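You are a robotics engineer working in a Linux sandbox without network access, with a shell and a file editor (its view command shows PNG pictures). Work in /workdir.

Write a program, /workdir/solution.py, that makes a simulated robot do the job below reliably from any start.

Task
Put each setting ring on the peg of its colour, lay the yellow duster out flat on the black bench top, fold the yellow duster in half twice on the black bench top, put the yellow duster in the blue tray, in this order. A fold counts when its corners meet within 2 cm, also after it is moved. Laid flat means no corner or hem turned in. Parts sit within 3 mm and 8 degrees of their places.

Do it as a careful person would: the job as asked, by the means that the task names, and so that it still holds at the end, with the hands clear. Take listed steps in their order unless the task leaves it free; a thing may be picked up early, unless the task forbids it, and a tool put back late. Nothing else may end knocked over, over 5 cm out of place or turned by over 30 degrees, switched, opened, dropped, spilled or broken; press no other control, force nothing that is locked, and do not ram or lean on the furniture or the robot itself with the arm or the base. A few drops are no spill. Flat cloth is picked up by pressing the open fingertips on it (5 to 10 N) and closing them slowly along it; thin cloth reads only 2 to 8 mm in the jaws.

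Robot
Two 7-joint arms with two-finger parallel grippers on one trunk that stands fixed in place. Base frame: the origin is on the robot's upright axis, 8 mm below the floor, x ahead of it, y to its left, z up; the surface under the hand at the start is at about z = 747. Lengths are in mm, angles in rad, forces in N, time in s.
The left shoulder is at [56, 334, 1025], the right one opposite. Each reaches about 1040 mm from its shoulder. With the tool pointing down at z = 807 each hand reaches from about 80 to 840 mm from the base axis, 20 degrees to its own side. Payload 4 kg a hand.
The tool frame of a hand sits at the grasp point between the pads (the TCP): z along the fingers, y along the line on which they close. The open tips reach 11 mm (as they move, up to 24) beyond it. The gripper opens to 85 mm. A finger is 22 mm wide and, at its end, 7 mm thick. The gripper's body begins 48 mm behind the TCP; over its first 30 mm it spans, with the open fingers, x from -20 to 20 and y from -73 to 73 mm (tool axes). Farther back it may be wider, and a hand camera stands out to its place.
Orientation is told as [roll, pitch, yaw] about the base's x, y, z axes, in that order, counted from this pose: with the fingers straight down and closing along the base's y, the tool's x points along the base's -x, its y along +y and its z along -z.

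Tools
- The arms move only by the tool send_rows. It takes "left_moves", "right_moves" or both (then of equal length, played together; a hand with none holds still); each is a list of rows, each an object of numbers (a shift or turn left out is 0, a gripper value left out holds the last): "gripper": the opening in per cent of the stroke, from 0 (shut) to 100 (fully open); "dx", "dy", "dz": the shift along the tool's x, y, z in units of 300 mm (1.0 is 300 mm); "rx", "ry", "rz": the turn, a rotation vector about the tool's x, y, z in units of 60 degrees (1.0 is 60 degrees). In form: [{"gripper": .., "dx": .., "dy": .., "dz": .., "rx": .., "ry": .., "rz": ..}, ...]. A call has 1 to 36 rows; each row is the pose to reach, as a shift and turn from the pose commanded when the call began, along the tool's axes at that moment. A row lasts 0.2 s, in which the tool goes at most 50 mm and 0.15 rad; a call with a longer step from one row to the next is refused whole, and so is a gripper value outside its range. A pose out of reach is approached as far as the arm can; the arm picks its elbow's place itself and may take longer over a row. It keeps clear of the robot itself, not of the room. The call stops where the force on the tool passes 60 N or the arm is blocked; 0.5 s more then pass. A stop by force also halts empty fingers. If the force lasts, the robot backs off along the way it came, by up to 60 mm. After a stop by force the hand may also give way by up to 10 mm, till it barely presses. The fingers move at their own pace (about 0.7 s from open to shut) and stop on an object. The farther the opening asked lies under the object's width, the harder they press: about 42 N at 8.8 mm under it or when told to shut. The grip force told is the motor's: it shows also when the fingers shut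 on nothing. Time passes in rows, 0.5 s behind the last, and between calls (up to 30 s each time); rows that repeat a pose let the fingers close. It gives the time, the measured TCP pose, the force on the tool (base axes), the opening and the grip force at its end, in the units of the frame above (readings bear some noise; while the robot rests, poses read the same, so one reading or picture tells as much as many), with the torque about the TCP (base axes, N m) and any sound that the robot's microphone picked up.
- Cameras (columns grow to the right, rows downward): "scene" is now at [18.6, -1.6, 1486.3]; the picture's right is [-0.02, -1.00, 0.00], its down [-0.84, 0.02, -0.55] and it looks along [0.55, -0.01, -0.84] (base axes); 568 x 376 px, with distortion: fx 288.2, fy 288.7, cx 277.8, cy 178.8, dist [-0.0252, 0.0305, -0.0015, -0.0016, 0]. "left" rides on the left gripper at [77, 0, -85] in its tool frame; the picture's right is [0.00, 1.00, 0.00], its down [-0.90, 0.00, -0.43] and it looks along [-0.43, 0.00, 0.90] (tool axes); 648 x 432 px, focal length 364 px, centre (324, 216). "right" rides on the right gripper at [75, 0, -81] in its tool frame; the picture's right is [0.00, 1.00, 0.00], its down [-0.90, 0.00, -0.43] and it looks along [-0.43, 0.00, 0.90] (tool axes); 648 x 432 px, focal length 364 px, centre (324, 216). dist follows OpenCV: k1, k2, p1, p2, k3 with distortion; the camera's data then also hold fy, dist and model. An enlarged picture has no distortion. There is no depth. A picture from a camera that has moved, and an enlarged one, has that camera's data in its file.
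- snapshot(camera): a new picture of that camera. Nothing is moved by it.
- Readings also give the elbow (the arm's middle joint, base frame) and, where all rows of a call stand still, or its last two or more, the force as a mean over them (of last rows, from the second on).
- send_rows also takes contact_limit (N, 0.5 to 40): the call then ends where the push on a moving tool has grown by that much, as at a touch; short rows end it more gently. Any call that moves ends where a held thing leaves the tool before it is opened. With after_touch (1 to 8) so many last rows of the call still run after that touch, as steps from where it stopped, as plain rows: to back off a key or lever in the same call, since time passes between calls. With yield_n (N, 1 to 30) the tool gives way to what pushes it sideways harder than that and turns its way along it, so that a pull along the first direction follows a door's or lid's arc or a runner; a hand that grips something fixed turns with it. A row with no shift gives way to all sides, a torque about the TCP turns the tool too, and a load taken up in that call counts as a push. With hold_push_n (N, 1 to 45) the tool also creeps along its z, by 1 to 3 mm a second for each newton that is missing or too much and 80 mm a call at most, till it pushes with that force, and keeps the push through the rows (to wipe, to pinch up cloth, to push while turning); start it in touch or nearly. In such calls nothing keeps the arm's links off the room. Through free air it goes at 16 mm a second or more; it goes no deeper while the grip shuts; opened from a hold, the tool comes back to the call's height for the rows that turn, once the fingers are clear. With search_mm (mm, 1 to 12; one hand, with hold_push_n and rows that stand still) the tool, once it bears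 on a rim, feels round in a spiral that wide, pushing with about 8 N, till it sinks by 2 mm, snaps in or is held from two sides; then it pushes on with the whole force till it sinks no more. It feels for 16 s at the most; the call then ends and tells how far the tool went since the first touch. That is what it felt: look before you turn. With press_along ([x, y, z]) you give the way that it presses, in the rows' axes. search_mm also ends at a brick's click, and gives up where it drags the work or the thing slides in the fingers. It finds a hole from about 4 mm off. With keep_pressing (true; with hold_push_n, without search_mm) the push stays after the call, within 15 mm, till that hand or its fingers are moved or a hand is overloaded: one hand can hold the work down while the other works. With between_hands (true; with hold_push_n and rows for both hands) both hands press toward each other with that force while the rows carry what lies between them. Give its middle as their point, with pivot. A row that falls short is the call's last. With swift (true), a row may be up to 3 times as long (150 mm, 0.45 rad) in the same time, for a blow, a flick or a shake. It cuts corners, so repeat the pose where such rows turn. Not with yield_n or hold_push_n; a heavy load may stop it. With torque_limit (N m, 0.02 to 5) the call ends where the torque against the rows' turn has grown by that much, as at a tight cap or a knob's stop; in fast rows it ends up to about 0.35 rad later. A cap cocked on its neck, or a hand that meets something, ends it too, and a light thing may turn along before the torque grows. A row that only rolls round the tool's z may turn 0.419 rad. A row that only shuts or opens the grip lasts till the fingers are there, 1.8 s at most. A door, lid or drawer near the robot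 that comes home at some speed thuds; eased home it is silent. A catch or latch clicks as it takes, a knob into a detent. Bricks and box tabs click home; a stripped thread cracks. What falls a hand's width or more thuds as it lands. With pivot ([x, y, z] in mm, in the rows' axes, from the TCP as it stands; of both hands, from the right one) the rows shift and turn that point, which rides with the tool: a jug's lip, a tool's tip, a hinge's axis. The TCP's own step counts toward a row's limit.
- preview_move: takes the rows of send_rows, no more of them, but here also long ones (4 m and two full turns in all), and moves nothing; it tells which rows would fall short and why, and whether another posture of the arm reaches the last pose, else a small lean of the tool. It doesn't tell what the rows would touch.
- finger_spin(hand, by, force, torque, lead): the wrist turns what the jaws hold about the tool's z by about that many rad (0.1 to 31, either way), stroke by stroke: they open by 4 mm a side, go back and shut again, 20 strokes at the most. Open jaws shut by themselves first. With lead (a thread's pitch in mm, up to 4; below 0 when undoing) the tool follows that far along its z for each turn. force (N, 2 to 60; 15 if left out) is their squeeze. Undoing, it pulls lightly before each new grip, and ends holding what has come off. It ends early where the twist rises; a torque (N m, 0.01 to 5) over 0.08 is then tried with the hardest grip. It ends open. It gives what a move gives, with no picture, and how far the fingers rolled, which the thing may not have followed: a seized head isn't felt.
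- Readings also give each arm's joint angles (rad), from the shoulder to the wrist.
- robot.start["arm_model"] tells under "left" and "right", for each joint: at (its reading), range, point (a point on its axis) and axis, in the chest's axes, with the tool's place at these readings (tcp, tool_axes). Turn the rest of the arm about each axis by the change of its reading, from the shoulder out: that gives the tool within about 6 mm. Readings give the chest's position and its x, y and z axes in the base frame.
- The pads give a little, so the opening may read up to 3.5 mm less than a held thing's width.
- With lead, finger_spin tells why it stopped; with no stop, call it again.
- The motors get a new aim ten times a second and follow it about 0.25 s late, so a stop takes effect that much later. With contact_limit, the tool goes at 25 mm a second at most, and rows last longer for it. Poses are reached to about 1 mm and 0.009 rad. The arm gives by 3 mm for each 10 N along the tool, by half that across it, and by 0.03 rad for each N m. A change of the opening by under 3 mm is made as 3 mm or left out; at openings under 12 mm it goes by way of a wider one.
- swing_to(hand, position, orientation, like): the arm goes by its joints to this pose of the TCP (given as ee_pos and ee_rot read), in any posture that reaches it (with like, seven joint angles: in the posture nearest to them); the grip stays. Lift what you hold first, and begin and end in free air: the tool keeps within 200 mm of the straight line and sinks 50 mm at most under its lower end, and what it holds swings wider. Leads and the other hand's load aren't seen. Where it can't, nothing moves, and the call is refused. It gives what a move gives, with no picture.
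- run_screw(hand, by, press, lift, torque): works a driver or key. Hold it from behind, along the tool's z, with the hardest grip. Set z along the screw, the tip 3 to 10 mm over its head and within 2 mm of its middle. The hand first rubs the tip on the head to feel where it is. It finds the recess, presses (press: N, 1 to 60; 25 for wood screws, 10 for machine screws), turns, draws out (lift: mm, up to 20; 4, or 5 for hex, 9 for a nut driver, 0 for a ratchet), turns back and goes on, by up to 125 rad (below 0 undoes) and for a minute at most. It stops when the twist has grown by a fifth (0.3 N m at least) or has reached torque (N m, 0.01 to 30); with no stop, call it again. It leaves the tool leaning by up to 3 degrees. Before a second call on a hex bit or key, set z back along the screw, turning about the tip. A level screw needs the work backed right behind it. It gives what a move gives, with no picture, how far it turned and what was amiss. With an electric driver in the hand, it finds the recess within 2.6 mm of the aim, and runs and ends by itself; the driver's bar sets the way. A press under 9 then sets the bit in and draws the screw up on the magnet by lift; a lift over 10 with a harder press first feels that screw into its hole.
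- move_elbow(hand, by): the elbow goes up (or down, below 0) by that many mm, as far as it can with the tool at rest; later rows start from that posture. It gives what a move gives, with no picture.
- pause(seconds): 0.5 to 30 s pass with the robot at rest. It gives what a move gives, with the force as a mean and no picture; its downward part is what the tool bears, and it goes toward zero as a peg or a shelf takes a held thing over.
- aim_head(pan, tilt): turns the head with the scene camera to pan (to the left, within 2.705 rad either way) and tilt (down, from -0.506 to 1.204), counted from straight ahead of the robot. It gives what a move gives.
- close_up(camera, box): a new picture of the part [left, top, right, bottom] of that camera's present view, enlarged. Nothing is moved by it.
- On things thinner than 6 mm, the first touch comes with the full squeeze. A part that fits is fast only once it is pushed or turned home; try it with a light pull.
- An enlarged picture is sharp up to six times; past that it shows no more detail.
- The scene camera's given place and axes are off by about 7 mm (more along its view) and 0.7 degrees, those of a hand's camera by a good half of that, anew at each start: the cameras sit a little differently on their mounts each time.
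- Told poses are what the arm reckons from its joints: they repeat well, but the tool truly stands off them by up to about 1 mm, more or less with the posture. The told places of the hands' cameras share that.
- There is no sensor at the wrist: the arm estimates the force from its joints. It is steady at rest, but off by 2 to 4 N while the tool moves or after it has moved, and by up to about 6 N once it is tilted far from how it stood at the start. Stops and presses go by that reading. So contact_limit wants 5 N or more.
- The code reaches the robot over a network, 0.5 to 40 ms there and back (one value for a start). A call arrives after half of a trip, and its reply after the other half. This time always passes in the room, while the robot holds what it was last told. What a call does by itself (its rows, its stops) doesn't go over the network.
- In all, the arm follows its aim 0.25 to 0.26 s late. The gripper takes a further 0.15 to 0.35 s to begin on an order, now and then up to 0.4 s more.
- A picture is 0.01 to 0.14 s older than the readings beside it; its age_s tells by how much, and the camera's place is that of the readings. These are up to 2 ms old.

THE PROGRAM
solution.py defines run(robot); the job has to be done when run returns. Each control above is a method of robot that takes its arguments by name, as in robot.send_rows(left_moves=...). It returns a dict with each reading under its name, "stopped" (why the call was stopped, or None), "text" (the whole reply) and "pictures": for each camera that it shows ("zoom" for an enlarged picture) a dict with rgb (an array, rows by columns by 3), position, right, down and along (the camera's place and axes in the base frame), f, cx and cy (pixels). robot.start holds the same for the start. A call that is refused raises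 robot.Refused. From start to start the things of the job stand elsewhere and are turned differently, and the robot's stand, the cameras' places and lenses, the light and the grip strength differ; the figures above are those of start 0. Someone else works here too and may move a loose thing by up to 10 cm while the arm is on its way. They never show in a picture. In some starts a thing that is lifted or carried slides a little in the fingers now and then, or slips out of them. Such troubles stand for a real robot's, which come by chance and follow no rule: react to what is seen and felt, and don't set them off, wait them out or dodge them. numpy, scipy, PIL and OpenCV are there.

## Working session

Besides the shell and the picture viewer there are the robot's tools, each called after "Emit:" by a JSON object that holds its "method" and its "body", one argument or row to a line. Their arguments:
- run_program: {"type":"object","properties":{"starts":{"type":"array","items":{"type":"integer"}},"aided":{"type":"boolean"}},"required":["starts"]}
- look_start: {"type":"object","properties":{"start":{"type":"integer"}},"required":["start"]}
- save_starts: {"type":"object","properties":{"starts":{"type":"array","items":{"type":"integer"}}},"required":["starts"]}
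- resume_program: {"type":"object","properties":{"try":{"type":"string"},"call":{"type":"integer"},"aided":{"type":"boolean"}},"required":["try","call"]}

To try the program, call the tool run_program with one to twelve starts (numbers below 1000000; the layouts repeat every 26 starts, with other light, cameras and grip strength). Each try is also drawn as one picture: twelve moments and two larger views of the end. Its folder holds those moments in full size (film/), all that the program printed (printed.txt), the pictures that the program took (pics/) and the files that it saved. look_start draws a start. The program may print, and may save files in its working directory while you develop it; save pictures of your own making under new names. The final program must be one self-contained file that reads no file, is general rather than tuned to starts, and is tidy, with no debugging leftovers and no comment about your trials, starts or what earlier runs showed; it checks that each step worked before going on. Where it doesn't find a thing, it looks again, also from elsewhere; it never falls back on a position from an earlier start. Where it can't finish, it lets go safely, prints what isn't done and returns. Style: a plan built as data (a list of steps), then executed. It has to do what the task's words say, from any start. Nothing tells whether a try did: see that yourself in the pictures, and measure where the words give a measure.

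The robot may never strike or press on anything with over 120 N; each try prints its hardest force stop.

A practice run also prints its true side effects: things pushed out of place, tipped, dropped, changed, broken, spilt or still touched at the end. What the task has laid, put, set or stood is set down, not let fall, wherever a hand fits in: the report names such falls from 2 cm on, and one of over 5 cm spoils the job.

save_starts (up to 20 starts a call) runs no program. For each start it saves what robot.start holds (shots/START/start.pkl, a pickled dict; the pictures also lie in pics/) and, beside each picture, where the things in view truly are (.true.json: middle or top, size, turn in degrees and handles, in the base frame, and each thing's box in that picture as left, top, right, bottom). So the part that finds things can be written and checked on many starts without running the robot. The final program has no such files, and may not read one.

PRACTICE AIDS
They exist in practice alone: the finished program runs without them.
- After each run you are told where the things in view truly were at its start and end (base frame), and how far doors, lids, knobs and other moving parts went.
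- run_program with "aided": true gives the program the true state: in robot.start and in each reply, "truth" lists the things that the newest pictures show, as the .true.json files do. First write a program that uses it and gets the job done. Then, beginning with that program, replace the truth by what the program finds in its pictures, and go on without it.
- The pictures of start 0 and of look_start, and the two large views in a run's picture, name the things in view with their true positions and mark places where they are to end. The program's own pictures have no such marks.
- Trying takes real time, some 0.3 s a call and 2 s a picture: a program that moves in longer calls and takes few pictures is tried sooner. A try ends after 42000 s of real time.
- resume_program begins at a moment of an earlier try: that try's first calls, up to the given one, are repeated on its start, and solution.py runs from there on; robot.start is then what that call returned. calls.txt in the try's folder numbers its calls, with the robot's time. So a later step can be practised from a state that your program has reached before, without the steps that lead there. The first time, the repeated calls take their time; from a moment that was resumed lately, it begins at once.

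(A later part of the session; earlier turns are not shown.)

View /workdir/tmp/a.png

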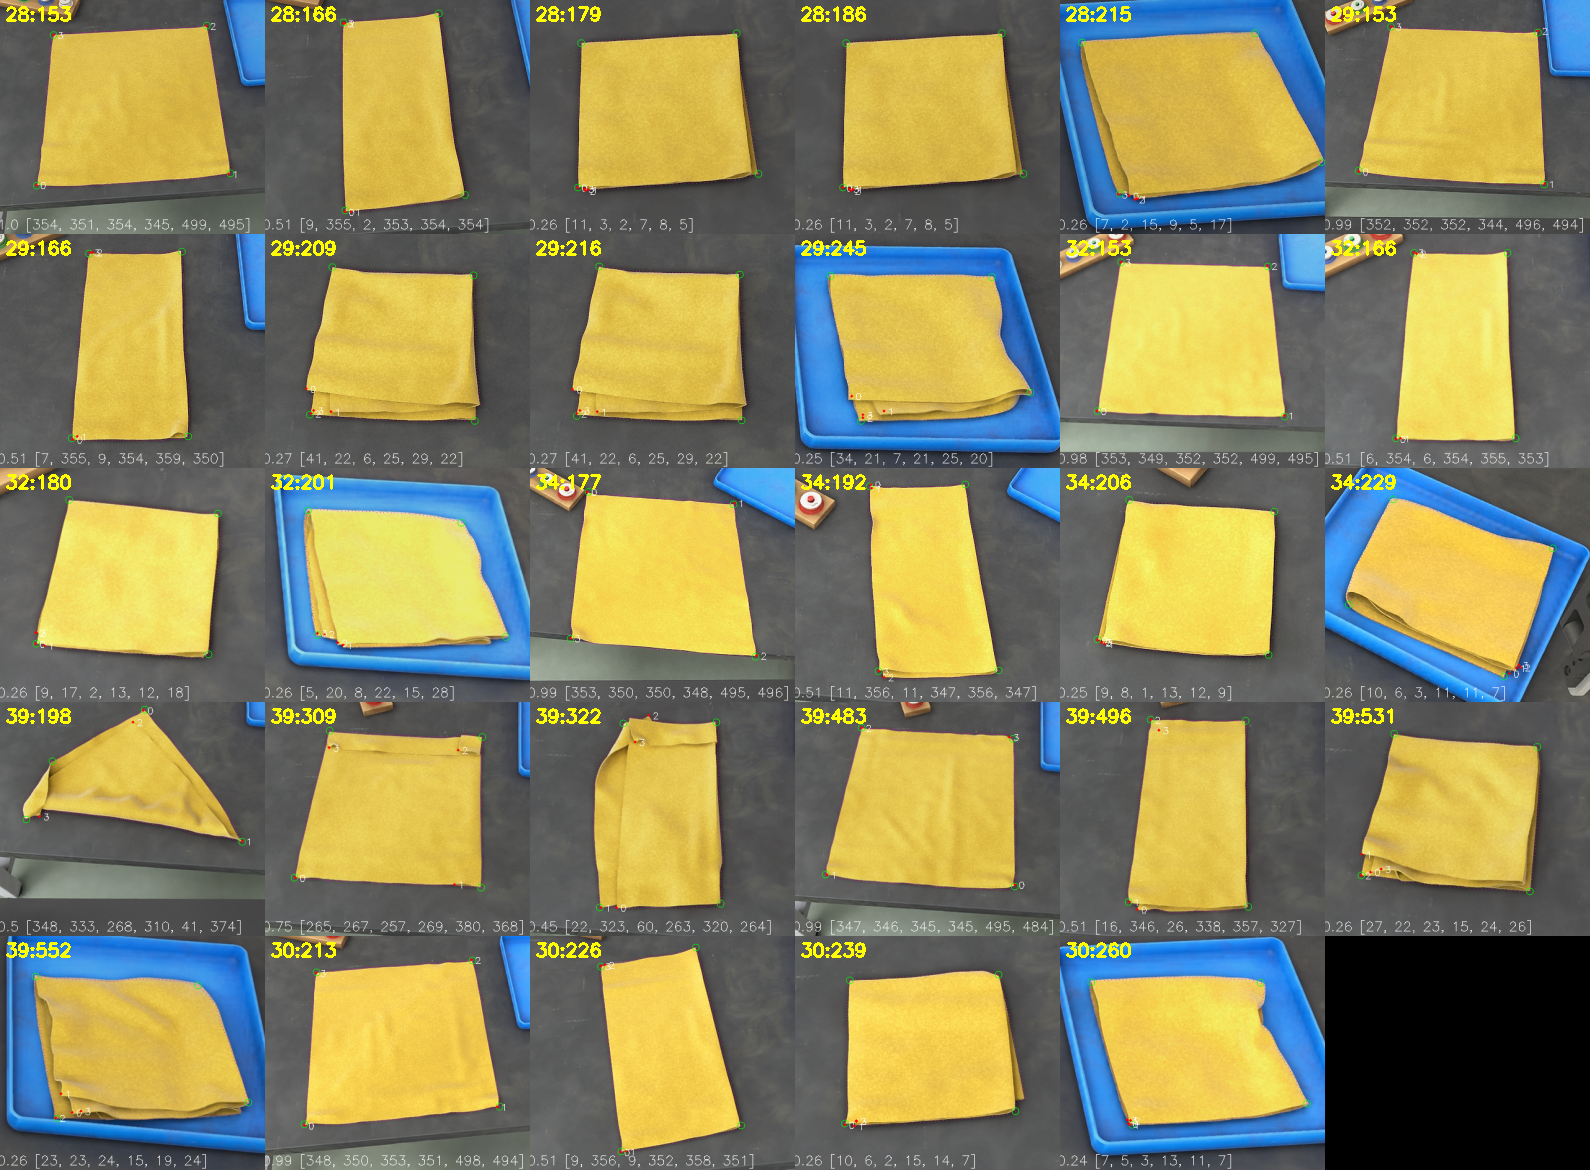

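```bash
cd /workdir && ls && wc -l src/*.py && cat src/70_cloth.py src/75_flat.py
```

```text
__pycache__
pics
runs
shots
solution.py
src
start0
tmp
tools
  106 src/10_head.py
  222 src/20_arms.py
  158 src/30_views.py
  127 src/40_finding.py
  234 src/50_bench.py
  317 src/60_rings.py
  314 src/70_cloth.py
  120 src/75_flat.py
  110 src/78_fold.py
   66 src/80_plan.py
   80 src/base0.py
  103 src/dev.py
 1957 total


# ---------------------------------------------------------------------------------------------
# Seeing the duster
# ---------------------------------------------------------------------------------------------

class Shape:
    """The duster's outline as one picture shows it."""

    def __init__(self, plan, mask):
        self.plan, self.mask, self.area = plan, mask, plan.area(mask)
        cells = max(cv2.findContours(mask.astype(np.uint8), cv2.RETR_EXTERNAL,
                                     cv2.CHAIN_APPROX_NONE)[0], key=len)[:, 0]
        self.outline = plan.grid[cells[:, 1], cells[:, 0]]
        self.hull, self.box = hull_of(self.outline), box_round(self.outline)
        self.middle = self.box.mean(axis=0)
        self.corners = largest_quadrangle(self.hull)
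        self.side = np.sqrt(cv2.contourArea(np.float32(self.corners)))

    def outermost(self, way, among=slice(None)):
        points = self.outline[among]
        return points[(points @ way).argmax()]

    def around(self, xy, radius):
        """The share of the way round a point that is cloth, and the way to that cloth."""
        ways = toward(np.linspace(0, 2 * np.pi, 120, endpoint=False)).T
        cloth = self.plan.sample(self.mask.astype(np.float32), (xy + radius * ways)[None])[0]
        return cloth.mean(), unit(cloth @ ways)

    def bluntness(self, xy):
        """By how many degrees the outline at a point differs from a square corner."""
        return np.mean([abs(360 * self.around(xy, radius)[0] - 90) for radius in (12, 25, 50)])

    def waviness(self, a, b):
        """How far the outline strays from the straight line between two of its points."""
        return max(abs(gap([self.outline], xy)) for xy in np.linspace(a, b, 20))

    def facing(self, way):
        """The corners anticlockwise, beginning with the two whose side faces that way."""
        turns = [np.roll(self.corners, -i, axis=0) for i in range(4)]
        return max(turns, key=lambda c: unit(c[1] - c[0]) @ left_of(toward(way)))

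    def frame(self, way):
        """The rectangle that fits the middle parts of the four sides: its middle, the direction
        of its side nearest to the heading `way`, its length that way and its width."""
        corners, ends = self.facing(way), []
        for a, b in zip(corners, np.roll(corners, -1, axis=0)):
            along, inward = (self.outline - a) @ (b - a) / dist(a, b) ** 2, left_of(unit(b - a))
            depth = (self.outline - a) @ inward
            ends.append([a + share * (b - a) + inward * np.median(depth[(abs(along - share) < 0.17) & (depth < 60)])
                         for share in (0.27, 0.73)])
        (far, left, near, right), runs = np.mean(ends, axis=1), np.diff(ends, axis=1)[:, 0]
        ahead = unit(runs[3] - runs[1] + left_of(runs[2] - runs[0]))
        middle = (far + near) @ ahead / 2 * ahead + (left + right) @ left_of(ahead) / 2 * left_of(ahead)
        return middle, ahead, (far - near) @ ahead, (left - right) @ left_of(ahead)

    def is_rectangle(self, length, width, slack):
        sides = np.linalg.norm(self.corners - np.roll(self.corners, 1, axis=0), axis=1)
        misfit = min(np.abs(sides - wanted * 2).max() for wanted in ([length, width], [width, length]))
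        blunt = max(min(dist(c, b) for c in self.corners) for b in self.box)
        wavy = max(map(self.waviness, self.corners, np.roll(self.corners, 1, axis=0)))
        DBG('  rect', sides, 'misfit', misfit, 'blunt', blunt, 'wavy', wavy, 'area', self.area / length / width)
        return misfit < slack and blunt < 1.3 * slack and wavy < 0.8 * slack


def largest_quadrangle(hull):
    points = cv2.approxPolyDP(np.float32(hull), 0.7, True)[:, 0].astype(float)
    points = np.repeat(points, 1 if len(points) > 3 else 4, axis=0)
    quads = points[np.array(list(itertools.combinations(range(len(points)), 4)))]
    one, other = quads[:, 2] - quads[:, 0], quads[:, 3] - quads[:, 1]
    return quads[(one[:, 0] * other[:, 1] - one[:, 1] * other[:, 0]).argmax()]


def cloth_in(bench, plan):
    """What is yellow, with the duller shades that border on it."""
    yellow, dull = plan.coloured("yellow"), plan.coloured("warm")
    if "stand" in bench.outlines:
        foot = bench.outlines["stand"]
        top = [plan.view.lifted(xy, bench.z + BLOCK_HEIGHT, plan.z) for xy in foot]
        stand = plan.inside(hull_of([*foot, *top]))
        yellow, dull = yellow & ~stand, dull & ~plan.shaped(stand, cv2.MORPH_DILATE, 16)
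    yellow = plan.shaped(yellow, cv2.MORPH_OPEN, 4)
    grown = ndimage.binary_dilation(yellow, iterations=int(12 * plan.scale), mask=dull | yellow)
    return ndimage.binary_fill_holes(plan.shaped(grown, cv2.MORPH_CLOSE, 4))


def look_at_duster(bench, middle, half):
    view = bench.eyes.close("scene", middle, bench.z, half + 15)
    plan = Plan(view, middle, half + 70, bench.z + 2)
    for mask in plan.patches(cloth_in(bench, plan), 6000)[:1]:
        shape = Shape(plan, mask)
        bench.outlines["duster"] = shape.hull
        SHOW(shape)
        return shape
    raise Setback("the yellow duster is out of sight")


def find_duster(bench):
    """Looks at the whole duster with the hands out of the way."""
    bench.rest()
    for pan, tilt in (HEAD_AIM, (0.0, 0.7), (0.6, 0.95), (-0.6, 0.95)):
        bench.aim(pan, tilt)
        plan = Plan(bench.eyes.whole("scene"), (620, 0), 620, bench.z + 2, 0.4)
        for patch in plan.patches(cloth_in(bench, plan), 6000)[:1]:
            middle, half = cv2.minEnclosingCircle(np.float32(plan.grid[patch]))
            return look_at_duster(bench, np.array(middle), half)
    raise Setback("the yellow duster was not found")


# ---------------------------------------------------------------------------------------------
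# Handling the duster
# ---------------------------------------------------------------------------------------------

Station = namedtuple("Station", "xy height way lean")


def finger_room(bench, xy):
    """How far a place is from the stand and from the tray's rim."""
    return min(gap([bench.outlines["stand"]], xy), abs(gap([bench.outlines["tray"]], xy)))


def choose_grips(bench, spots, orders=None, turns=(0.0,)):
    """Shares out the spots (a place and the heading of the ridge to raise there) among the hands.
    Returns the pose in which each hand pinches; None if the arms cannot do it."""
    def choices(hand, xy, ridge):
        for flip, turn, lean in itertools.product((0, np.pi), turns, np.linspace(-0.6, 0.6, 9)):
            yaw = wound(hand, xy, ridge + flip + turn)
            p = tip_pose(xy, bench.z + 11 * abs(np.sin(lean)), yaw, lean * toward(yaw))
            reach = min(ease(hand, p), ease(hand, shifted(p, dz=CLEAR_HEIGHT)), bench.arms.wall_room(p))
            if reach > 0:
                yield comfort(reach) - 150 * abs(lean) - 90 * abs(turn) - 3 * abs(yaw - easy_yaw(hand, xy)), p

    best, grips = -np.inf, None
    if min(finger_room(bench, xy) for xy, _ in spots) < 20:
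        return None
    for order in orders or itertools.permutations(HANDS, len(spots)):
        for picks in itertools.product(*(choices(h, *spot) for h, spot in zip(order, spots))):
            merit, poses = sum(m for m, _ in picks), {h: p for h, (_, p) in zip(order, picks)}
            if merit > best:
                room = min(apart(poses), apart({h: shifted(p, dz=LARGEST_SIDE / 2) for h, p in poses.items()}))
                merit += comfort(room + 15) + 0.05 * min(room - 100, 0)
                if merit > best and room > -8:
                    best, grips = merit, poses
    return grips


def check_unmoved(bench, shape):
    """Makes sure that no cloth shows outside the outline by which the hands were placed."""
    half = np.ptp(shape.outline, axis=0).max() / 2 + 100
    plan = Plan(bench.eyes.close("scene", shape.middle, bench.z, half), shape.middle, half, shape.plan.z, 0.7)
    strayed = plan.coloured("yellow") & ~plan.shaped(plan.inside(shape.outline), cv2.MORPH_DILATE, 20)
    strayed &= ~plan.shaped(plan.inside(bench.outlines["stand"]), cv2.MORPH_DILATE, 60)
    DBG('  strayed', plan.area(strayed))
    if plan.patches(strayed, 400):
        raise Setback("the duster is no longer where it was seen")


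def touch_down(bench, shape, grips, span):
    """Presses the fingertips, `span` apart, on the cloth."""
    if grips is None:
        raise Spoilt("the duster lies out of the hands' reach")
    DBG('  grips', *[(h, tip_of(p)[:2], np.degrees(p[3:])) for h, p in grips.items()], apart(grips))
    arms = bench.arms
    bench.go({h: shifted(p, dz=50) for h, p in grips.items()}, opening=span)
    for hand in grips:
        arms.raise_elbow(hand)
    arms.follow({h: [shifted(p, dz=30), shifted(p, dz=2)] for h, p in grips.items()}, step=5, contact_limit=9)
    check_unmoved(bench, shape)
    if any(arms.position(h)[2] > p[2] + 27 for h, p in grips.items()):
        raise Setback("the fingers met something above the cloth")
    arms.grip(grips, span, span, span, hold_push_n=PRESS)


def check_caught(bench, hands, least=EMPTY):
    DBG('  pinch', [bench.arms.width(h) for h in hands])
    if min(map(bench.arms.width, hands)) < least:
        bench.arms.grip(hands, 44)
        raise Setback("the fingers did not catch the cloth")
    bench.put_back = partial(lay_aside, bench)


def leaving(at):
    """The stations by which open fingers leave the edge that they have laid down."""
    return [at._replace(xy=at.xy + 45 * np.tan(at.lean) * toward(at.way), height=height)
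            for height in (at.height + 45, CLEAR_HEIGHT)]


class Carry:
    """Hands that hold the duster and lead it, as one, along the heading `way`."""

    def __init__(self, bench, hands, way):
        self.bench, self.arms, self.way = bench, bench.arms, way
        grips = {h: self.arms.pose(h) for h in hands}
        tips = {h: tip_of(p)[:2] for h, p in grips.items()}
        self.start = np.mean(list(tips.values()), axis=0)
        self.aside = {h: (xy - self.start) @ left_of(toward(way)) for h, xy in tips.items()}
        self.yaws = {h: p[3] - way for h, p in grips.items()}
        self.splay = self.toe = 0.0

    @property
    def span(self):
        return np.ptp(list(self.aside.values()))

    def widen(self, span):
        self.aside = {h: np.sign(aside) * span / 2 for h, aside in self.aside.items()}

    def stretch(self, at, most):
        """Moves the hands apart till the cloth between them is taut, and eases it again."""
        if self.span < most:
            self.widen(most)
            self.through(at, step=3, contact_limit=7)
            self.widen(dist(*(tip_of(self.arms.pose(h)) for h in HANDS)) - 12)
            DBG('  span', self.span)

    def poses(self, at):
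        """The hands' poses at a station, and how well they suit the arms."""
        ahead, left = toward(at.way), left_of(toward(at.way))
        for splay in np.arange(0, self.splay + 0.01, 0.05):
            found = {h: within_reach(h, at.xy + aside * left, self.bench.z + at.height,
                                     at.way + self.yaws[h] - self.toe * np.sign(aside),
                                     at.lean * ahead + splay * np.sign(aside) * left)
                     for h, aside in self.aside.items()}
            poses = {h: p for h, (_, p) in found.items()}
            if not self.splay or apart(poses) > 15:
                break
        room = min(apart(poses) + 20, *map(self.arms.wall_room, poses.values()))
        return poses, sum(merit for merit, _ in found.values()) + comfort(room)

    def through(self, *stations, step=30, **options):
        poses = [self.poses(at)[0] for at in stations]
        self.arms.follow({h: [p[h] for p in poses] for h in self.aside}, step=step, slack=45, **options)
        self.way = stations[-1].way
        if min(map(self.arms.width, self.aside)) < EMPTY:
            raise Setback("the duster slipped out of the fingers")

    def let_go(self, at, opening=34):
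        self.arms.grip(list(self.aside), opening)
        self.bench.put_back = None
        clear = [self.poses(station)[0] for station in leaving(at)]
        self.arms.follow({h: [p[h] for p in clear] for h in self.aside})


def runway(bench, length, lead, lean, middle, way):
    """The stations by which cloth that hangs `length` long is laid round `middle`, with the hands
    ending `lead` beyond it. The hem is first drawn over the bench's front edge, which combs out
    its corners, or else brushed along the top."""
    end, uphill = middle + lead * toward(way), bench.front[1] @ toward(way)
    if uphill > 0.8:
        outside = (bench.onto_bench(end) + 30 + 60 * lean) / uphill
        opening = (outside, 1.05 * length + 10), (outside, 0.62 * length), (35, 25 + 0.05 * length)
    else:
        opening = (1.25 * length + 28, 1.05 * length + 5), (0.75 * length + 13, 0.78 * length), (0.1 * length, 0.12 * length + 3)
    return [Station(end - back * toward(way), height, way, lean) for back, height in (*opening, (0, 14))]


def roominess(bench, middles, way, length, width):
    """A score for each of these middles: how clear of other things cloth would lie round it."""
    fine, coarse = np.linspace(-0.5, 0.5, 25), np.linspace(-0.4, 0.4, 7)
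    under = np.vstack([grid_of(fine, (-0.5, 0.5)), grid_of((-0.5, 0.5), fine), grid_of(coarse, coarse)])
    points = middles[:, None] + under * (length, width) @ [toward(way), left_of(toward(way))]
    free = bench.room("duster")(points).min(axis=1)
    return comfort(free - 5) + 10 * np.minimum(free - 5, 0)


def choose_runway(carry, length, width, stations_for, way, turn):
    """Where to lay the hanging cloth: clear of other things, within reach, and as near to the
    middle of the workplace and to the heading `way` as that allows."""
    middles = grid_of(range(320, 700, 8), range(-280, 340, 10))
    options = []
    for off in np.arange(-turn, turn + 0.05, 0.1):
        brushed = roominess(carry.bench, middles - 40 * toward(way + off), way + off, length, width)
        merit = (roominess(carry.bench, middles, way + off, length, width) + 0.1 * brushed
                 - 40 * abs(off) - 0.06 * np.linalg.norm(middles - WORK_PLACE, axis=1))
        options += [(merit[i], way + off, middles[i]) for i in np.argsort(-merit)[np.arange(20) ** 2]]
    best, stations = -np.inf, None
    for merit, way, middle in sorted(options, key=lambda option: -option[0])[:500]:
        if merit > best:
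            trial = stations_for(middle, way)
            merit += carry.poses(trial[0])[1] / 2 + min(carry.poses(at)[1] for at in (trial[-1], *leaving(trial[-1])))
            if merit > best:
                best, stations = merit, trial
    DBG('  runway', stations[-1].xy, np.degrees(stations[-1].way), best)
    return stations


def free_middle(bench):
    """The middle of a part of the workplace that has room for the duster."""
    middles = grid_of(range(380, 560, 20), range(-200, 200, 20))
    merit = roominess(bench, middles, 0, 300, 300) - 0.1 * np.linalg.norm(middles - WORK_PLACE, axis=1)
    return middles[merit.argmax()]


def lay_aside(bench):
    """Lays whatever cloth the hands still hold down on the bench."""
    arms = bench.arms
    held = {h: arms.pose(h) for h in HANDS if arms.holds(h)}
    for hand in set(HANDS) - set(held):
        bench.go({hand: REST[hand]}, opening=34)
    if held:
        *xy, height = np.mean([tip_of(p) for p in held.values()], axis=0) - bench.z * UP
        middle = free_middle(bench)
        way = [(middle - [130, 0], height), (middle + [min(height, 300) / 2, 0], 35)] if height > 75 else [(xy, 35)]
        arms.follow({h: [within_reach(h, tip_of(p)[:2] + to - xy, bench.z + up, p[3], p[4:])[1] for to, up in way]
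                     for h, p in held.items()}, step=25, slack=80)
        arms.grip(list(held), 34)
    bench.put_back = None


def take_up(bench, shape, grips, way, span):
    """Pinches up ridges of cloth by closing the pressed fingertips along it."""
    touch_down(bench, shape, grips, span)
    bench.arms.grip(grips, *np.arange(span, 12, -9), 0, 0, 0, hold_push_n=PRESS)
    check_caught(bench, grips)
    return Carry(bench, grips, way)


# ---------------------------------------------------------------------------------------------
# Laying the duster flat
# ---------------------------------------------------------------------------------------------

HANGING = Station(np.array([520.0, 0.0]), LARGEST_SIDE + 20, 0.0, 0.0)
ANY_TURN = (0.0, 0.4, -0.4, 0.8, -0.8, 1.2, -1.2)


def is_flat(bench, shape, slack):
    clear = gap([shape.hull], np.vstack(bench.others("duster"))) > -6 and gap(bench.others("duster"), shape.hull) > -6
    return clear and shape.side > 0.85 * LARGEST_SIDE and shape.is_rectangle(shape.side, shape.side, slack)


def front_of_heap(shape):
    """The left and right ends of the pleated edge that a heap turns to the robot."""
    grid, right = shape.plan.grid, shape.outermost(unit([-1, -0.6]))
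    spacing = np.linalg.norm(shape.outline - right, axis=1)
    left = shape.outermost(unit([-1, 0.25]), (spacing > min(80, 0.8 * spacing.max())) & (spacing < 180))
    out, across = left_of(unit(left - right)), unit(left - right)
    whole = shape.plan.shaped(shape.mask, cv2.MORPH_CLOSE, 10)
    parts = shape.plan.patches(whole & ((grid - right) @ out > -40), 0)
    edge = grid[np.any([part for part in parts if ((grid[part] - left) @ across).min() < 5], axis=0)]
    return edge[(edge @ (out + across)).argmax()], right


def spots_behind(shape, first, second, back, inset):
    """Where a line that runs `back` mm behind two points of the outline enters and leaves the
    cloth, each moved in by `inset`."""
    along = unit(second - first)
    reach = np.arange(-12, dist(first, second) + 12)
    inward = unit(shape.plan.grid[shape.mask].mean(axis=0) - (first + second) / 2)
    line = first + back * inward + reach[:, None] * along
    on_cloth = line[shape.plan.sample(np.float32(shape.mask), line[None])[0] > 0.5]
    return [(on_cloth[0] + inset * along, heading(along)), (on_cloth[-1] - inset * along, heading(along))]


def hem_merit(shape, facing):
    """How much the side that faces that way looks like a hem between two free corners: its
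    length, less something for blunt ends."""
    a, b = shape.facing(facing)[:2]
    DBG('  hem', np.degrees(facing), dist(a, b), shape.bluntness(a), shape.bluntness(b), shape.waviness(a, b))
    return dist(a, b) - sum(6 * max(shape.bluntness(end) - 14, 0) for end in (a, b))


def fetch(bench, shape):
    """Drags the duster with one hand to where there is room for both."""
    middle, plan = free_middle(bench), shape.plan
    inner = plan.grid[::8, ::8][plan.shaped(shape.mask, cv2.MORPH_ERODE, 50)[::8, ::8]]
    xy = max(inner, key=lambda xy: 10 * min(finger_room(bench, xy), 45) - dist(xy, middle))
    way = heading(middle - shape.middle)
    carry = take_up(bench, shape, choose_grips(bench, [(xy, way + np.pi / 2)], turns=ANY_TURN), way, 44)
    goal = Station(carry.start + middle - shape.middle, 20, way, 0)
    carry.through(Station(carry.start, 90, way, 0), goal._replace(height=90), goal)
    carry.let_go(goal)


def hang_up(bench, shape, grips):
    """Lifts the duster in front of the robot, with the cloth between the hands drawn out."""
    way = heading(left_of(tip_of(grips["right"]) - tip_of(grips["left"])))
    carry = take_up(bench, shape, grips, way, 38)
    carry.splay = 0.7
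    carry.through(Station(carry.start, 70, way, 0), step=20)
    carry.through(Station((carry.start + HANGING.xy) / 2, 280, way / 2, 0), HANGING)
    carry.stretch(HANGING, LARGEST_SIDE - 40)
    SHOW(bench.eyes.close("scene", HANGING.xy, bench.z + 280, 250))
    return carry


def open_out(bench, carry):
    """Draws the hanging duster onto the bench over its front edge, till the two corners that come
    last lie free."""
    stations_for = partial(runway, bench, LARGEST_SIDE, LARGEST_SIDE / 2 - 50, 0)
    stations = choose_runway(carry, LARGEST_SIDE - 40, LARGEST_SIDE - 30, stations_for, heading(bench.front[1]), 0.3)
    trailing = stations[-1].way + np.pi
    for carry.toe, enough in ((0.0, 280), (-0.5, 240), (-0.2, 0)):
        carry.through(HANGING, *stations)
        if hem_merit(look_at_duster(bench, stations[-1].xy + 130 * toward(trailing), 250), trailing) > enough:
            break
    carry.let_go(stations[-1])


def lay_out(bench):
    """Lays the duster, which hangs by one hem, down toward the robot."""
    outward = heading(-bench.front[1])
    carry = Carry(bench, HANDS, outward)
    stations_for = partial(runway, bench, LARGEST_SIDE - 24, LARGEST_SIDE / 2 - 34, -0.3)
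    stations = choose_runway(carry, LARGEST_SIDE - 8, LARGEST_SIDE - 8, stations_for, outward, 0.3)
    down = stations[-1]._replace(height=4, lean=0)
    carry.through(*stations, down)
    carry.let_go(down, 44)


def lay_flat(bench):
    """Opens the duster out till two opposite hems have shown their whole length, and then lays
    it out."""
    openings, span = 0, 0.0
    for attempt in range(12):
        shape = find_duster(bench)
        if is_flat(bench, shape, 14 if attempt < 7 else 18):
            bench.duster_side = max(shape.frame(0)[2:])
            return
        ready = openings and min(span + 20, hem_merit(shape, np.pi)) > LARGEST_SIDE - 20 - 15 * min(openings, 6)
        heaped = not openings and shape.side < 0.7 * LARGEST_SIDE
        ends = front_of_heap(shape) if heaped else shape.facing(np.pi)[:2]
        spots = spots_behind(shape, *ends, 14 if ready else 33 if heaped else 40, 11)
        grips = choose_grips(bench, spots, turns=ANY_TURN)
        if not grips:
            fetch(bench, shape)
            continue
        carry = hang_up(bench, shape, grips)
        span = carry.span
        if ready and span > LARGEST_SIDE - 65:
            lay_out(bench)
            openings = 0
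        else:
            open_out(bench, carry)
            openings += 1
    raise Setback("the duster does not lie flat yet")
```

```bash
cd /workdir && cat src/78_fold.py src/80_plan.py src/dev.py; cat tools/full.sh tools/res.sh tools/log.sh
```

```text
# ---------------------------------------------------------------------------------------------
# Folding the duster and putting it away
# ---------------------------------------------------------------------------------------------

def take_by_middle(bench, shape, way, inset, span, thickest):
    """Pinches the cloth on its middle line across the heading `way`. A ridge that comes up
    bunched, and so too thick, is smoothed out and pinched anew."""
    for spare, narrower in enumerate((0, 8, -8, 14), -3):
        middle, ahead, _, width = shape.frame(way)
        DBG('  frame', middle, ahead * 1000, _, width, bench.duster_side)
        across = left_of(ahead)
        spots = [(middle - [4, 0] + side * (width / 2 - inset) * across, heading(across)) for side in (1, -1)]
        carry = take_up(bench, shape, choose_grips(bench, spots), heading(ahead), span - narrower)
        if not spare or max(map(bench.arms.width, HANDS)) < thickest:
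            return carry
        bench.arms.grip(HANDS, *np.arange(14, span - narrower + 6, 4), hold_push_n=PRESS)
        bench.put_back = None
        shape = find_duster(bench)


def fold(bench, carry, length, width, laid_way, lean):
    """Lifts cloth by its middle line and lays it down, folded, behind that line, which then
    faces about the heading `laid_way`."""
    stations = choose_runway(carry, length, width,
                             partial(runway, bench, length, length / 2 - 22, lean), laid_way, 0.6)
    carry.through(Station(carry.start, 60, carry.way, 0), Station(carry.start, length + 10, carry.way, 0),
                  *stations)
    carry.let_go(stations[-1])
    bench.crease = carry.way


def fold_once(bench):
    side, shape = bench.duster_side, find_duster(bench)
    if not is_flat(bench, shape, 22):
        raise Spoilt("the duster no longer lies flat")
    carry = take_by_middle(bench, shape, -np.pi / 2, 50, 40, 3.5)
    fold(bench, carry, side / 2, side, -np.pi / 2, 0.17)
    if not find_duster(bench).is_rectangle(side, side / 2, 26):
        raise Spoilt("the first fold is not even")


def fold_again(bench):
    side, shape = bench.duster_side, find_duster(bench)
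    if not shape.is_rectangle(side, side / 2, 28):
        raise Spoilt("the first fold has come apart")
    carry = take_by_middle(bench, shape, bench.crease + np.pi / 2, side / 4 - 58, 63, 5.4)
    fold(bench, carry, side / 2, side / 2, heading(bench.front[1]), 0.5)
    if not find_duster(bench).is_rectangle(side / 2, side / 2, 26):
        raise Spoilt("the second fold is not even")


def take_all_layers(bench, shape, hand):
    """Pinches the folded duster at the side where both halves show their first crease: one finger
    pins it down, the other sweeps the edge in along the bench."""
    arms, span, lip = bench.arms, 64, 52
    middle, ahead, length, _ = shape.frame(bench.crease - np.pi / 2)
    xy = middle + (length / 2 - 2 - lip + span / 2) * ahead - 15 * left_of(ahead)
    grips = choose_grips(bench, [(xy, heading(left_of(ahead)))], [[hand]])
    grips = grips and {hand: tip_pose(xy, bench.z + 3, grips[hand][3], grips[hand][4:] + 4 / span * ahead)}
    touch_down(bench, shape, grips, span)
    rows = [arms.row(hand, arms.pose(hand) + pose((w - span) / 2 * ahead, 0, 0, (min(4 / w, 0.2) - 4 / span) * ahead),
                     (w - 3.3) * (w > 8)) for w in (*np.arange(span, 8, -3.3), 8, 8, 8)]
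    arms.call("send_rows", **{hand + "_moves": rows}, hold_push_n=PRESS)
    check_caught(bench, grips, FOUR_LAYERS)
    return Carry(bench, grips, heading(ahead))


def way_into_tray(carry, shape):
    """The stations by which the folded duster is slid to the tray and drawn over its rim."""
    tray = carry.bench.outlines["tray"]
    middle = tray.mean(axis=0)
    ahead = unit(max(tray - np.roll(tray, 1, axis=0),
                     key=lambda edge: unit(edge) @ (toward(carry.way) + unit(middle - carry.start))))
    way, off_middle = carry.way + wrap(heading(ahead) - carry.way), carry.start - shape.middle
    end = middle + 10 * ahead + np.linalg.norm(off_middle) * toward(heading(off_middle) + way - carry.way)
    rim = end + ((tray - end) @ ahead).min() * ahead
    slide = rim - min(60, (rim - carry.start) @ ahead - 10) * ahead - carry.start
    swerve = wrap(heading(slide) - way) * min(np.linalg.norm(slide) / 300, 0.8)
    return [Station(carry.start + 0.1 * slide, 10, carry.way, 0),
            Station(carry.start + 0.5 * slide, 10, way + swerve, 0),
            Station(carry.start + slide, 12, way + swerve / 2, 0),
            Station(rim - 25 * ahead, 48, way + swerve / 3, 0),
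            Station(rim + 25 * ahead, 60, way + swerve / 5, 0),
            Station(end - 35 * ahead, 60, way, 0), Station(end, 35, way, 0), Station(end, 15, way, 0)]


def lies_in_tray(bench, shape):
    return max(gap([bench.outlines["tray"]], xy) for xy in shape.hull) < 0


def put_in_tray(bench):
    find_tray(bench)
    side, shape = bench.duster_side / 2, find_duster(bench)
    if shape.is_rectangle(side, side, 30) and not lies_in_tray(bench, shape):
        carry = take_all_layers(bench, shape, nearer_hand(bench.outlines["tray"].mean(axis=0)))
        stations = way_into_tray(carry, shape)
        carry.through(*stations[:5], step=20)
        SHOW(bench.eyes.close("scene", stations[4].xy, bench.z + 20, 170))
        carry.through(*stations[5:], step=20)
        SHOW(bench.eyes.close("scene", bench.outlines["tray"].mean(axis=0), bench.z + 20, 170))
        carry.let_go(stations[-1], 60)
        bench.crease = stations[-1].way + np.pi / 2
        shape = find_duster(bench)
    if not shape.is_rectangle(side, side, 30):
        raise Spoilt("the folds have come apart")
    DBG('  in tray', max(gap([bench.outlines["tray"]], xy) for xy in shape.hull))
    if not lies_in_tray(bench, shape):
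        raise Setback("the duster does not lie within the tray")


# ---------------------------------------------------------------------------------------------
# The plan
# ---------------------------------------------------------------------------------------------

Step = namedtuple("Step", "aim action tries rests_on", defaults=(3, None))

LAY_FLAT = Step("lay the duster out flat", lay_flat, 4)
STEPS = [
    Step("move the hands out of the way", get_ready),
    Step("measure the bench's height", feel_bench),
    Step("find the pegs", find_stand),
    Step("find the duster", find_duster),
    Step("find the tray", find_tray),
    Step("find the rings", find_rings),
    *(Step(f"put the {colour} ring on its peg", partial(put_ring, colour=colour), 7) for colour in COLOURS),
    Step("fit the head's camera to the hand's", calibrate_head),
    LAY_FLAT,
    Step("fold the duster in half", fold_once, 5, LAY_FLAT),
    Step("fold the duster in half again", fold_again, 5, LAY_FLAT),
    Step("put the duster in the tray", put_in_tray, 5, LAY_FLAT),
    Step("see that the rings are still on their pegs", check_rings),
]


def let_go_safely(bench):
    """Sets down what the hands hold, opens them a little and takes them out of the way."""
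    arms = bench.arms
    for _ in range(3):
        if bench.put_back:
            with contextlib.suppress(Setback):
                bench.put_back()
    bench.put_back = None
    for hand in filter(arms.holds, HANDS):
        with contextlib.suppress(Setback):
            arms.rise([hand], bench.level(5) - arms.position(hand)[2], step=5, contact_limit=8)
        arms.grip([hand], arms.width(hand) + 25)
    with contextlib.suppress(Setback):
        bench.rest()


def execute(bench, steps):
    """Takes the steps in order; repeats one that fails, after the one it rests on if need be."""
    at, failures = 0, Counter()
    while at < len(steps):
        step = steps[at]
        try:
            DBG('STEP', step.aim, bench)
            step.action(bench)
            at += 1
        except (Setback, ValueError, IndexError, cv2.error) as trouble:
            DBG('SETBACK', trouble)
            print(f"Could not {step.aim} this time: {trouble}")
            let_go_safely(bench)
            failures[step.aim] += 1
            if isinstance(trouble, Spoilt) and step.rests_on:
                at = steps.index(step.rests_on)
            if failures[step.aim] >= step.tries:
                print("Not done: " + "; ".join(step.aim for step in steps[at:]))
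                return
    print("All steps are done.")


def run(robot):
    execute(Bench(robot), STEPS)

# ---- development harness (not part of the final program) ----
import time, pickle
A=np.array; rad=np.radians; DEV=None
np.set_printoptions(precision=1,suppress=True,linewidth=200)
class Dev:
    def __init__(s,robot,verbose=True):
        s._r=robot; s.Refused=robot.Refused; s.n=0; s.start=robot.start; s.T={}; s.v=verbose; s.log=open('log.txt','w'); s.cam=None; s.t0=time.time()
        if 'left_ee_pos' not in s.start: s.start=s.pause(seconds=0.5)
        s.note(s.start); globals()['DEV']=s; s.shapes=[]
    def note(s,o):
        for x in o.get('truth',[]): s.T[x['name']]=x
    def say(s,*a):
        print(*a,file=s.log,flush=True)
        if s.v: print(*a)
    def __getattr__(s,name):
        def f(**k):
            t=time.time()
            try: o=getattr(s._r,name)(**k)
            except s._r.Refused as e:
                s.say('>> REFUSED',name,e); raise
            s.n+=1; s.note(o)
            if 'left_ee_pos' in o:
                ex=[l for l in o['text'].split('\n') if not l.startswith(('t:','left_','right_','chest','head pan','left joints','right joints'))]
                nr=len(k.get('left_moves',k.get('right_moves',[])))
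                s.say('>>',s.n,name[:5],nr,f"{time.time()-t:.0f}s t{o['t']}",*[f"| {h[0]} {o[h+'_ee_pos']} y{np.degrees(o[h+'_ee_rot'][2]):.0f} F{o.get(h+'_mean force',o[h+'_contact_force'])} w{o[h+'_width']} e{o[h+'_elbow'][1]:.0f} j{o[h+'_joint angles'][6]:.1f}" for h in HANDS if h+'_moves' in k or k.get('hand')==h or name=='pause'],*[e[:160] for e in ex])
            else: print('>>',s.n,name,k if name!='preview_move' else '',file=s.log,flush=True)
            return o
        return f
    def see(s,P=None,r=220,name='',cam='scene'):
        if P is None or s.cam is None or cam!='scene':
            o=s.snapshot(camera=cam); c=o['pictures'][cam]
            if cam=='scene': s.cam=c
        else: c=s.cam
        if P is not None:
            d=A(P,float)-c['position']; z=d@c['along']; u=c['cx']+c['f']*(d@c['right'])/z; v=c['cy']+c['f']*(d@c['down'])/z
            H,W=c['rgb'].shape[:2]; h=min(r*c['f']/z,H/2); w=min(h*1.5,W/2); u=np.clip(u,w,W-w); v=np.clip(v,h,H-h)
            o=s.close_up(camera=cam,box=[int(u-w),int(v-h),int(u+w),int(v+h)]); c=o['pictures']['zoom']
        cv2.imwrite(f'v{s.n:03d}_{name}.png',c['rgb'][:,:,::-1]); s.tell(name); return c
    def tell(s,name=''):
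        d=s.T.get('yellow duster')
        if d: s.say('   duster',name,A(d['own_corners']).astype(int).tolist(),'open',d['lies_open'],'top',d['top_z'],{k:v for k,v in d.items() if k not in('name','centre','corners','own_corners','lies_open','top_z')} or '')
    @property
    def C(s): return A(s.T['yellow duster']['own_corners'])[:,:2]
    @property
    def z(s): return s.T['black bench top']['top'][2]
PARK={'left':pose((330,400),1030,np.pi),'right':pose((330,-400),1030,np.pi)}
def home(a):
    for h in HANDS:
        a.call('swing_to',hand=h,position=list(PARK[h][:3]),orientation=[0,0,float(np.pi)],like=[-0.25,0.15,0,1.9,0,1.1,0])
def park(a): a.follow({h:[PARK[h]] for h in HANDS})
def DBG(*a):
    if a[0]=='STEP':
        if a[1].startswith(('lay','fold','put the duster')): save_state(DEV,a[2])
        a=a[:2]
    if a[0]=='SETBACK':
        print('#',DEV.n,end=' ')
        if not isinstance(a[1],Setback): import traceback; print(traceback.format_exc()[-600:])
    np.set_printoptions(precision=1,suppress=True,linewidth=200,legacy='1.25')
    f=lambda x: round(float(x),2) if isinstance(x,(float,np.floating)) else tuple(map(f,x)) if isinstance(x,tuple) else x
    t=' '.join(str(f(x)) for x in a).replace('array(','').replace('])',']')
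    print(f'#{DEV.n}',t,file=DEV.log,flush=True)
def spread(r):
    C=A(r.T['yellow duster']['own_corners']); return [int(dist(C[i],C[j])) for i,j in ((0,1),(1,2),(2,3),(3,0),(0,2),(1,3))]
def SHOW(x):
    r=DEV
    if isinstance(x,View): cv2.imwrite(f'w{r.n:03d}.png',np.uint8(np.clip(x.rgb,0,255))[:,:,::-1]); return
    v=x.plan.view; im=np.uint8(np.clip(v.rgb,0,255))[:,:,::-1].copy(); z=x.plan.z
    for u in v.pixels(x.outline[::4],z): cv2.circle(im,tuple(np.round(u).astype(int)),0,(255,0,255),1)
    for u in v.pixels(x.corners,z): cv2.circle(im,tuple(np.round(u).astype(int)),6,(0,255,0),1)
    d=r.T.get('yellow duster')
    if d:
        for i,c in enumerate(d['own_corners']):
            u=v.pixels(c[:2],c[2]).astype(int); cv2.circle(im,tuple(u),2,(0,0,255),-1); cv2.putText(im,str(i),tuple(u+6),0,0.5,(255,255,255),1)
        cv2.putText(im,f"{d['lies_open']} {spread(r)}",(65,im.shape[0]-8),0,0.7,(255,255,255),1); DBG('TRUE',d['lies_open'],spread(r),A(d['own_corners']).astype(int).tolist())
    cv2.imwrite(f'v{r.n:03d}.png',im)
    r.shapes.append(dict(n=r.n,rgb=np.uint8(np.clip(v.rgb,0,255)),place=v.place,axes=v.axes,lens=v.lens,z=z,outline=x.outline,truth=d)); pickle.dump(r.shapes,open('shapes.pkl','wb'))

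KEEP=('z','front','outlines','pegs','ring_hand','head','duster_side','crease','edges','radii','seated')
def save_state(r,b):
    import base64
    d={k:getattr(b,k) for k in KEEP if hasattr(b,k)}; d['pegs']={c:tuple(p) for c,p in b.pegs.items()}; d['errors']=b.eyes.errors
    open(f'state{r.n:03d}.txt','w').write(base64.b64encode(pickle.dumps(d)).decode())
def load_state(r,text):
    import base64
    d=pickle.loads(base64.b64decode(text)); r.start=dict(r.start,pictures={}); b=Bench(r)
    for c,e in d.pop('errors').items(): b.eyes.errors[c][:]=e
    d['pegs']={c:Round(*p) for c,p in d['pegs'].items()}; b.__dict__.update(d)
    for c in ('scene',*HANDS): b.eyes.whole(c)
    return b
def layers(r,way):
    C=A(r.T['yellow duster']['own_corners']); D=C-C.mean(0); return np.round(np.c_[D[:,:2]@toward(way),D[:,:2]@left_of(toward(way)),D[:,2]]).astype(int).tolist()
def snap(b,cam,name=''):
    v=b.eyes.whole(cam); cv2.imwrite(f'w{DEV.n:03d}{name}.png',np.uint8(np.clip(v.rgb,0,255))[:,:,::-1])
def side_cam(b,hand,xy,frm,d=200):
    # a low sideways look with a hand camera from heading frm
    seat,sight=b.eyes.seat(hand); p=pose(xy,b.z,wound(hand,xy,frm+np.pi),0.75*toward(frm)); p[:3]-=axes_of(p)@(seat+d*sight); p[2]=max(p[2],b.level(25)); b.go({hand:p},opening=85); b.eyes.whole(hand)
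def zoom(b,cam,xy,half,h=10): SHOW(b.eyes.close(cam,xy,b.z+h,half))
def variant():
    import os
    for k in range(100):
        try: os.close(os.open(f'/tmp/variant_{k}',os.O_CREAT|os.O_EXCL)); return k
        except FileExistsError: pass
#!/bin/bash
/workdir/tools/exp.sh <<'X'
def run(robot):
    r=Dev(robot,False); b=Bench(r); execute(b,STEPS)
    if r.T: print(spread(r))
X
#!/bin/bash
# res.sh RUN statefile-number  < experiment body (gets r, b)
cd /workdir; { echo "STATE='$(cat runs/$1/state$2.txt)'"; echo "def run(robot):"; echo "    r=Dev(robot,False); b=bench=load_state(r,STATE); arms=b.arms"; sed 's/^/    /'; } | tools/exp.sh
#!/bin/bash
# debug lines of a run from a pattern on
sed -n "/${2:-STEP lay_flat}/,\$p" /workdir/runs/$1/log.txt | grep '^#' | cut -c1-${3:-230}
```

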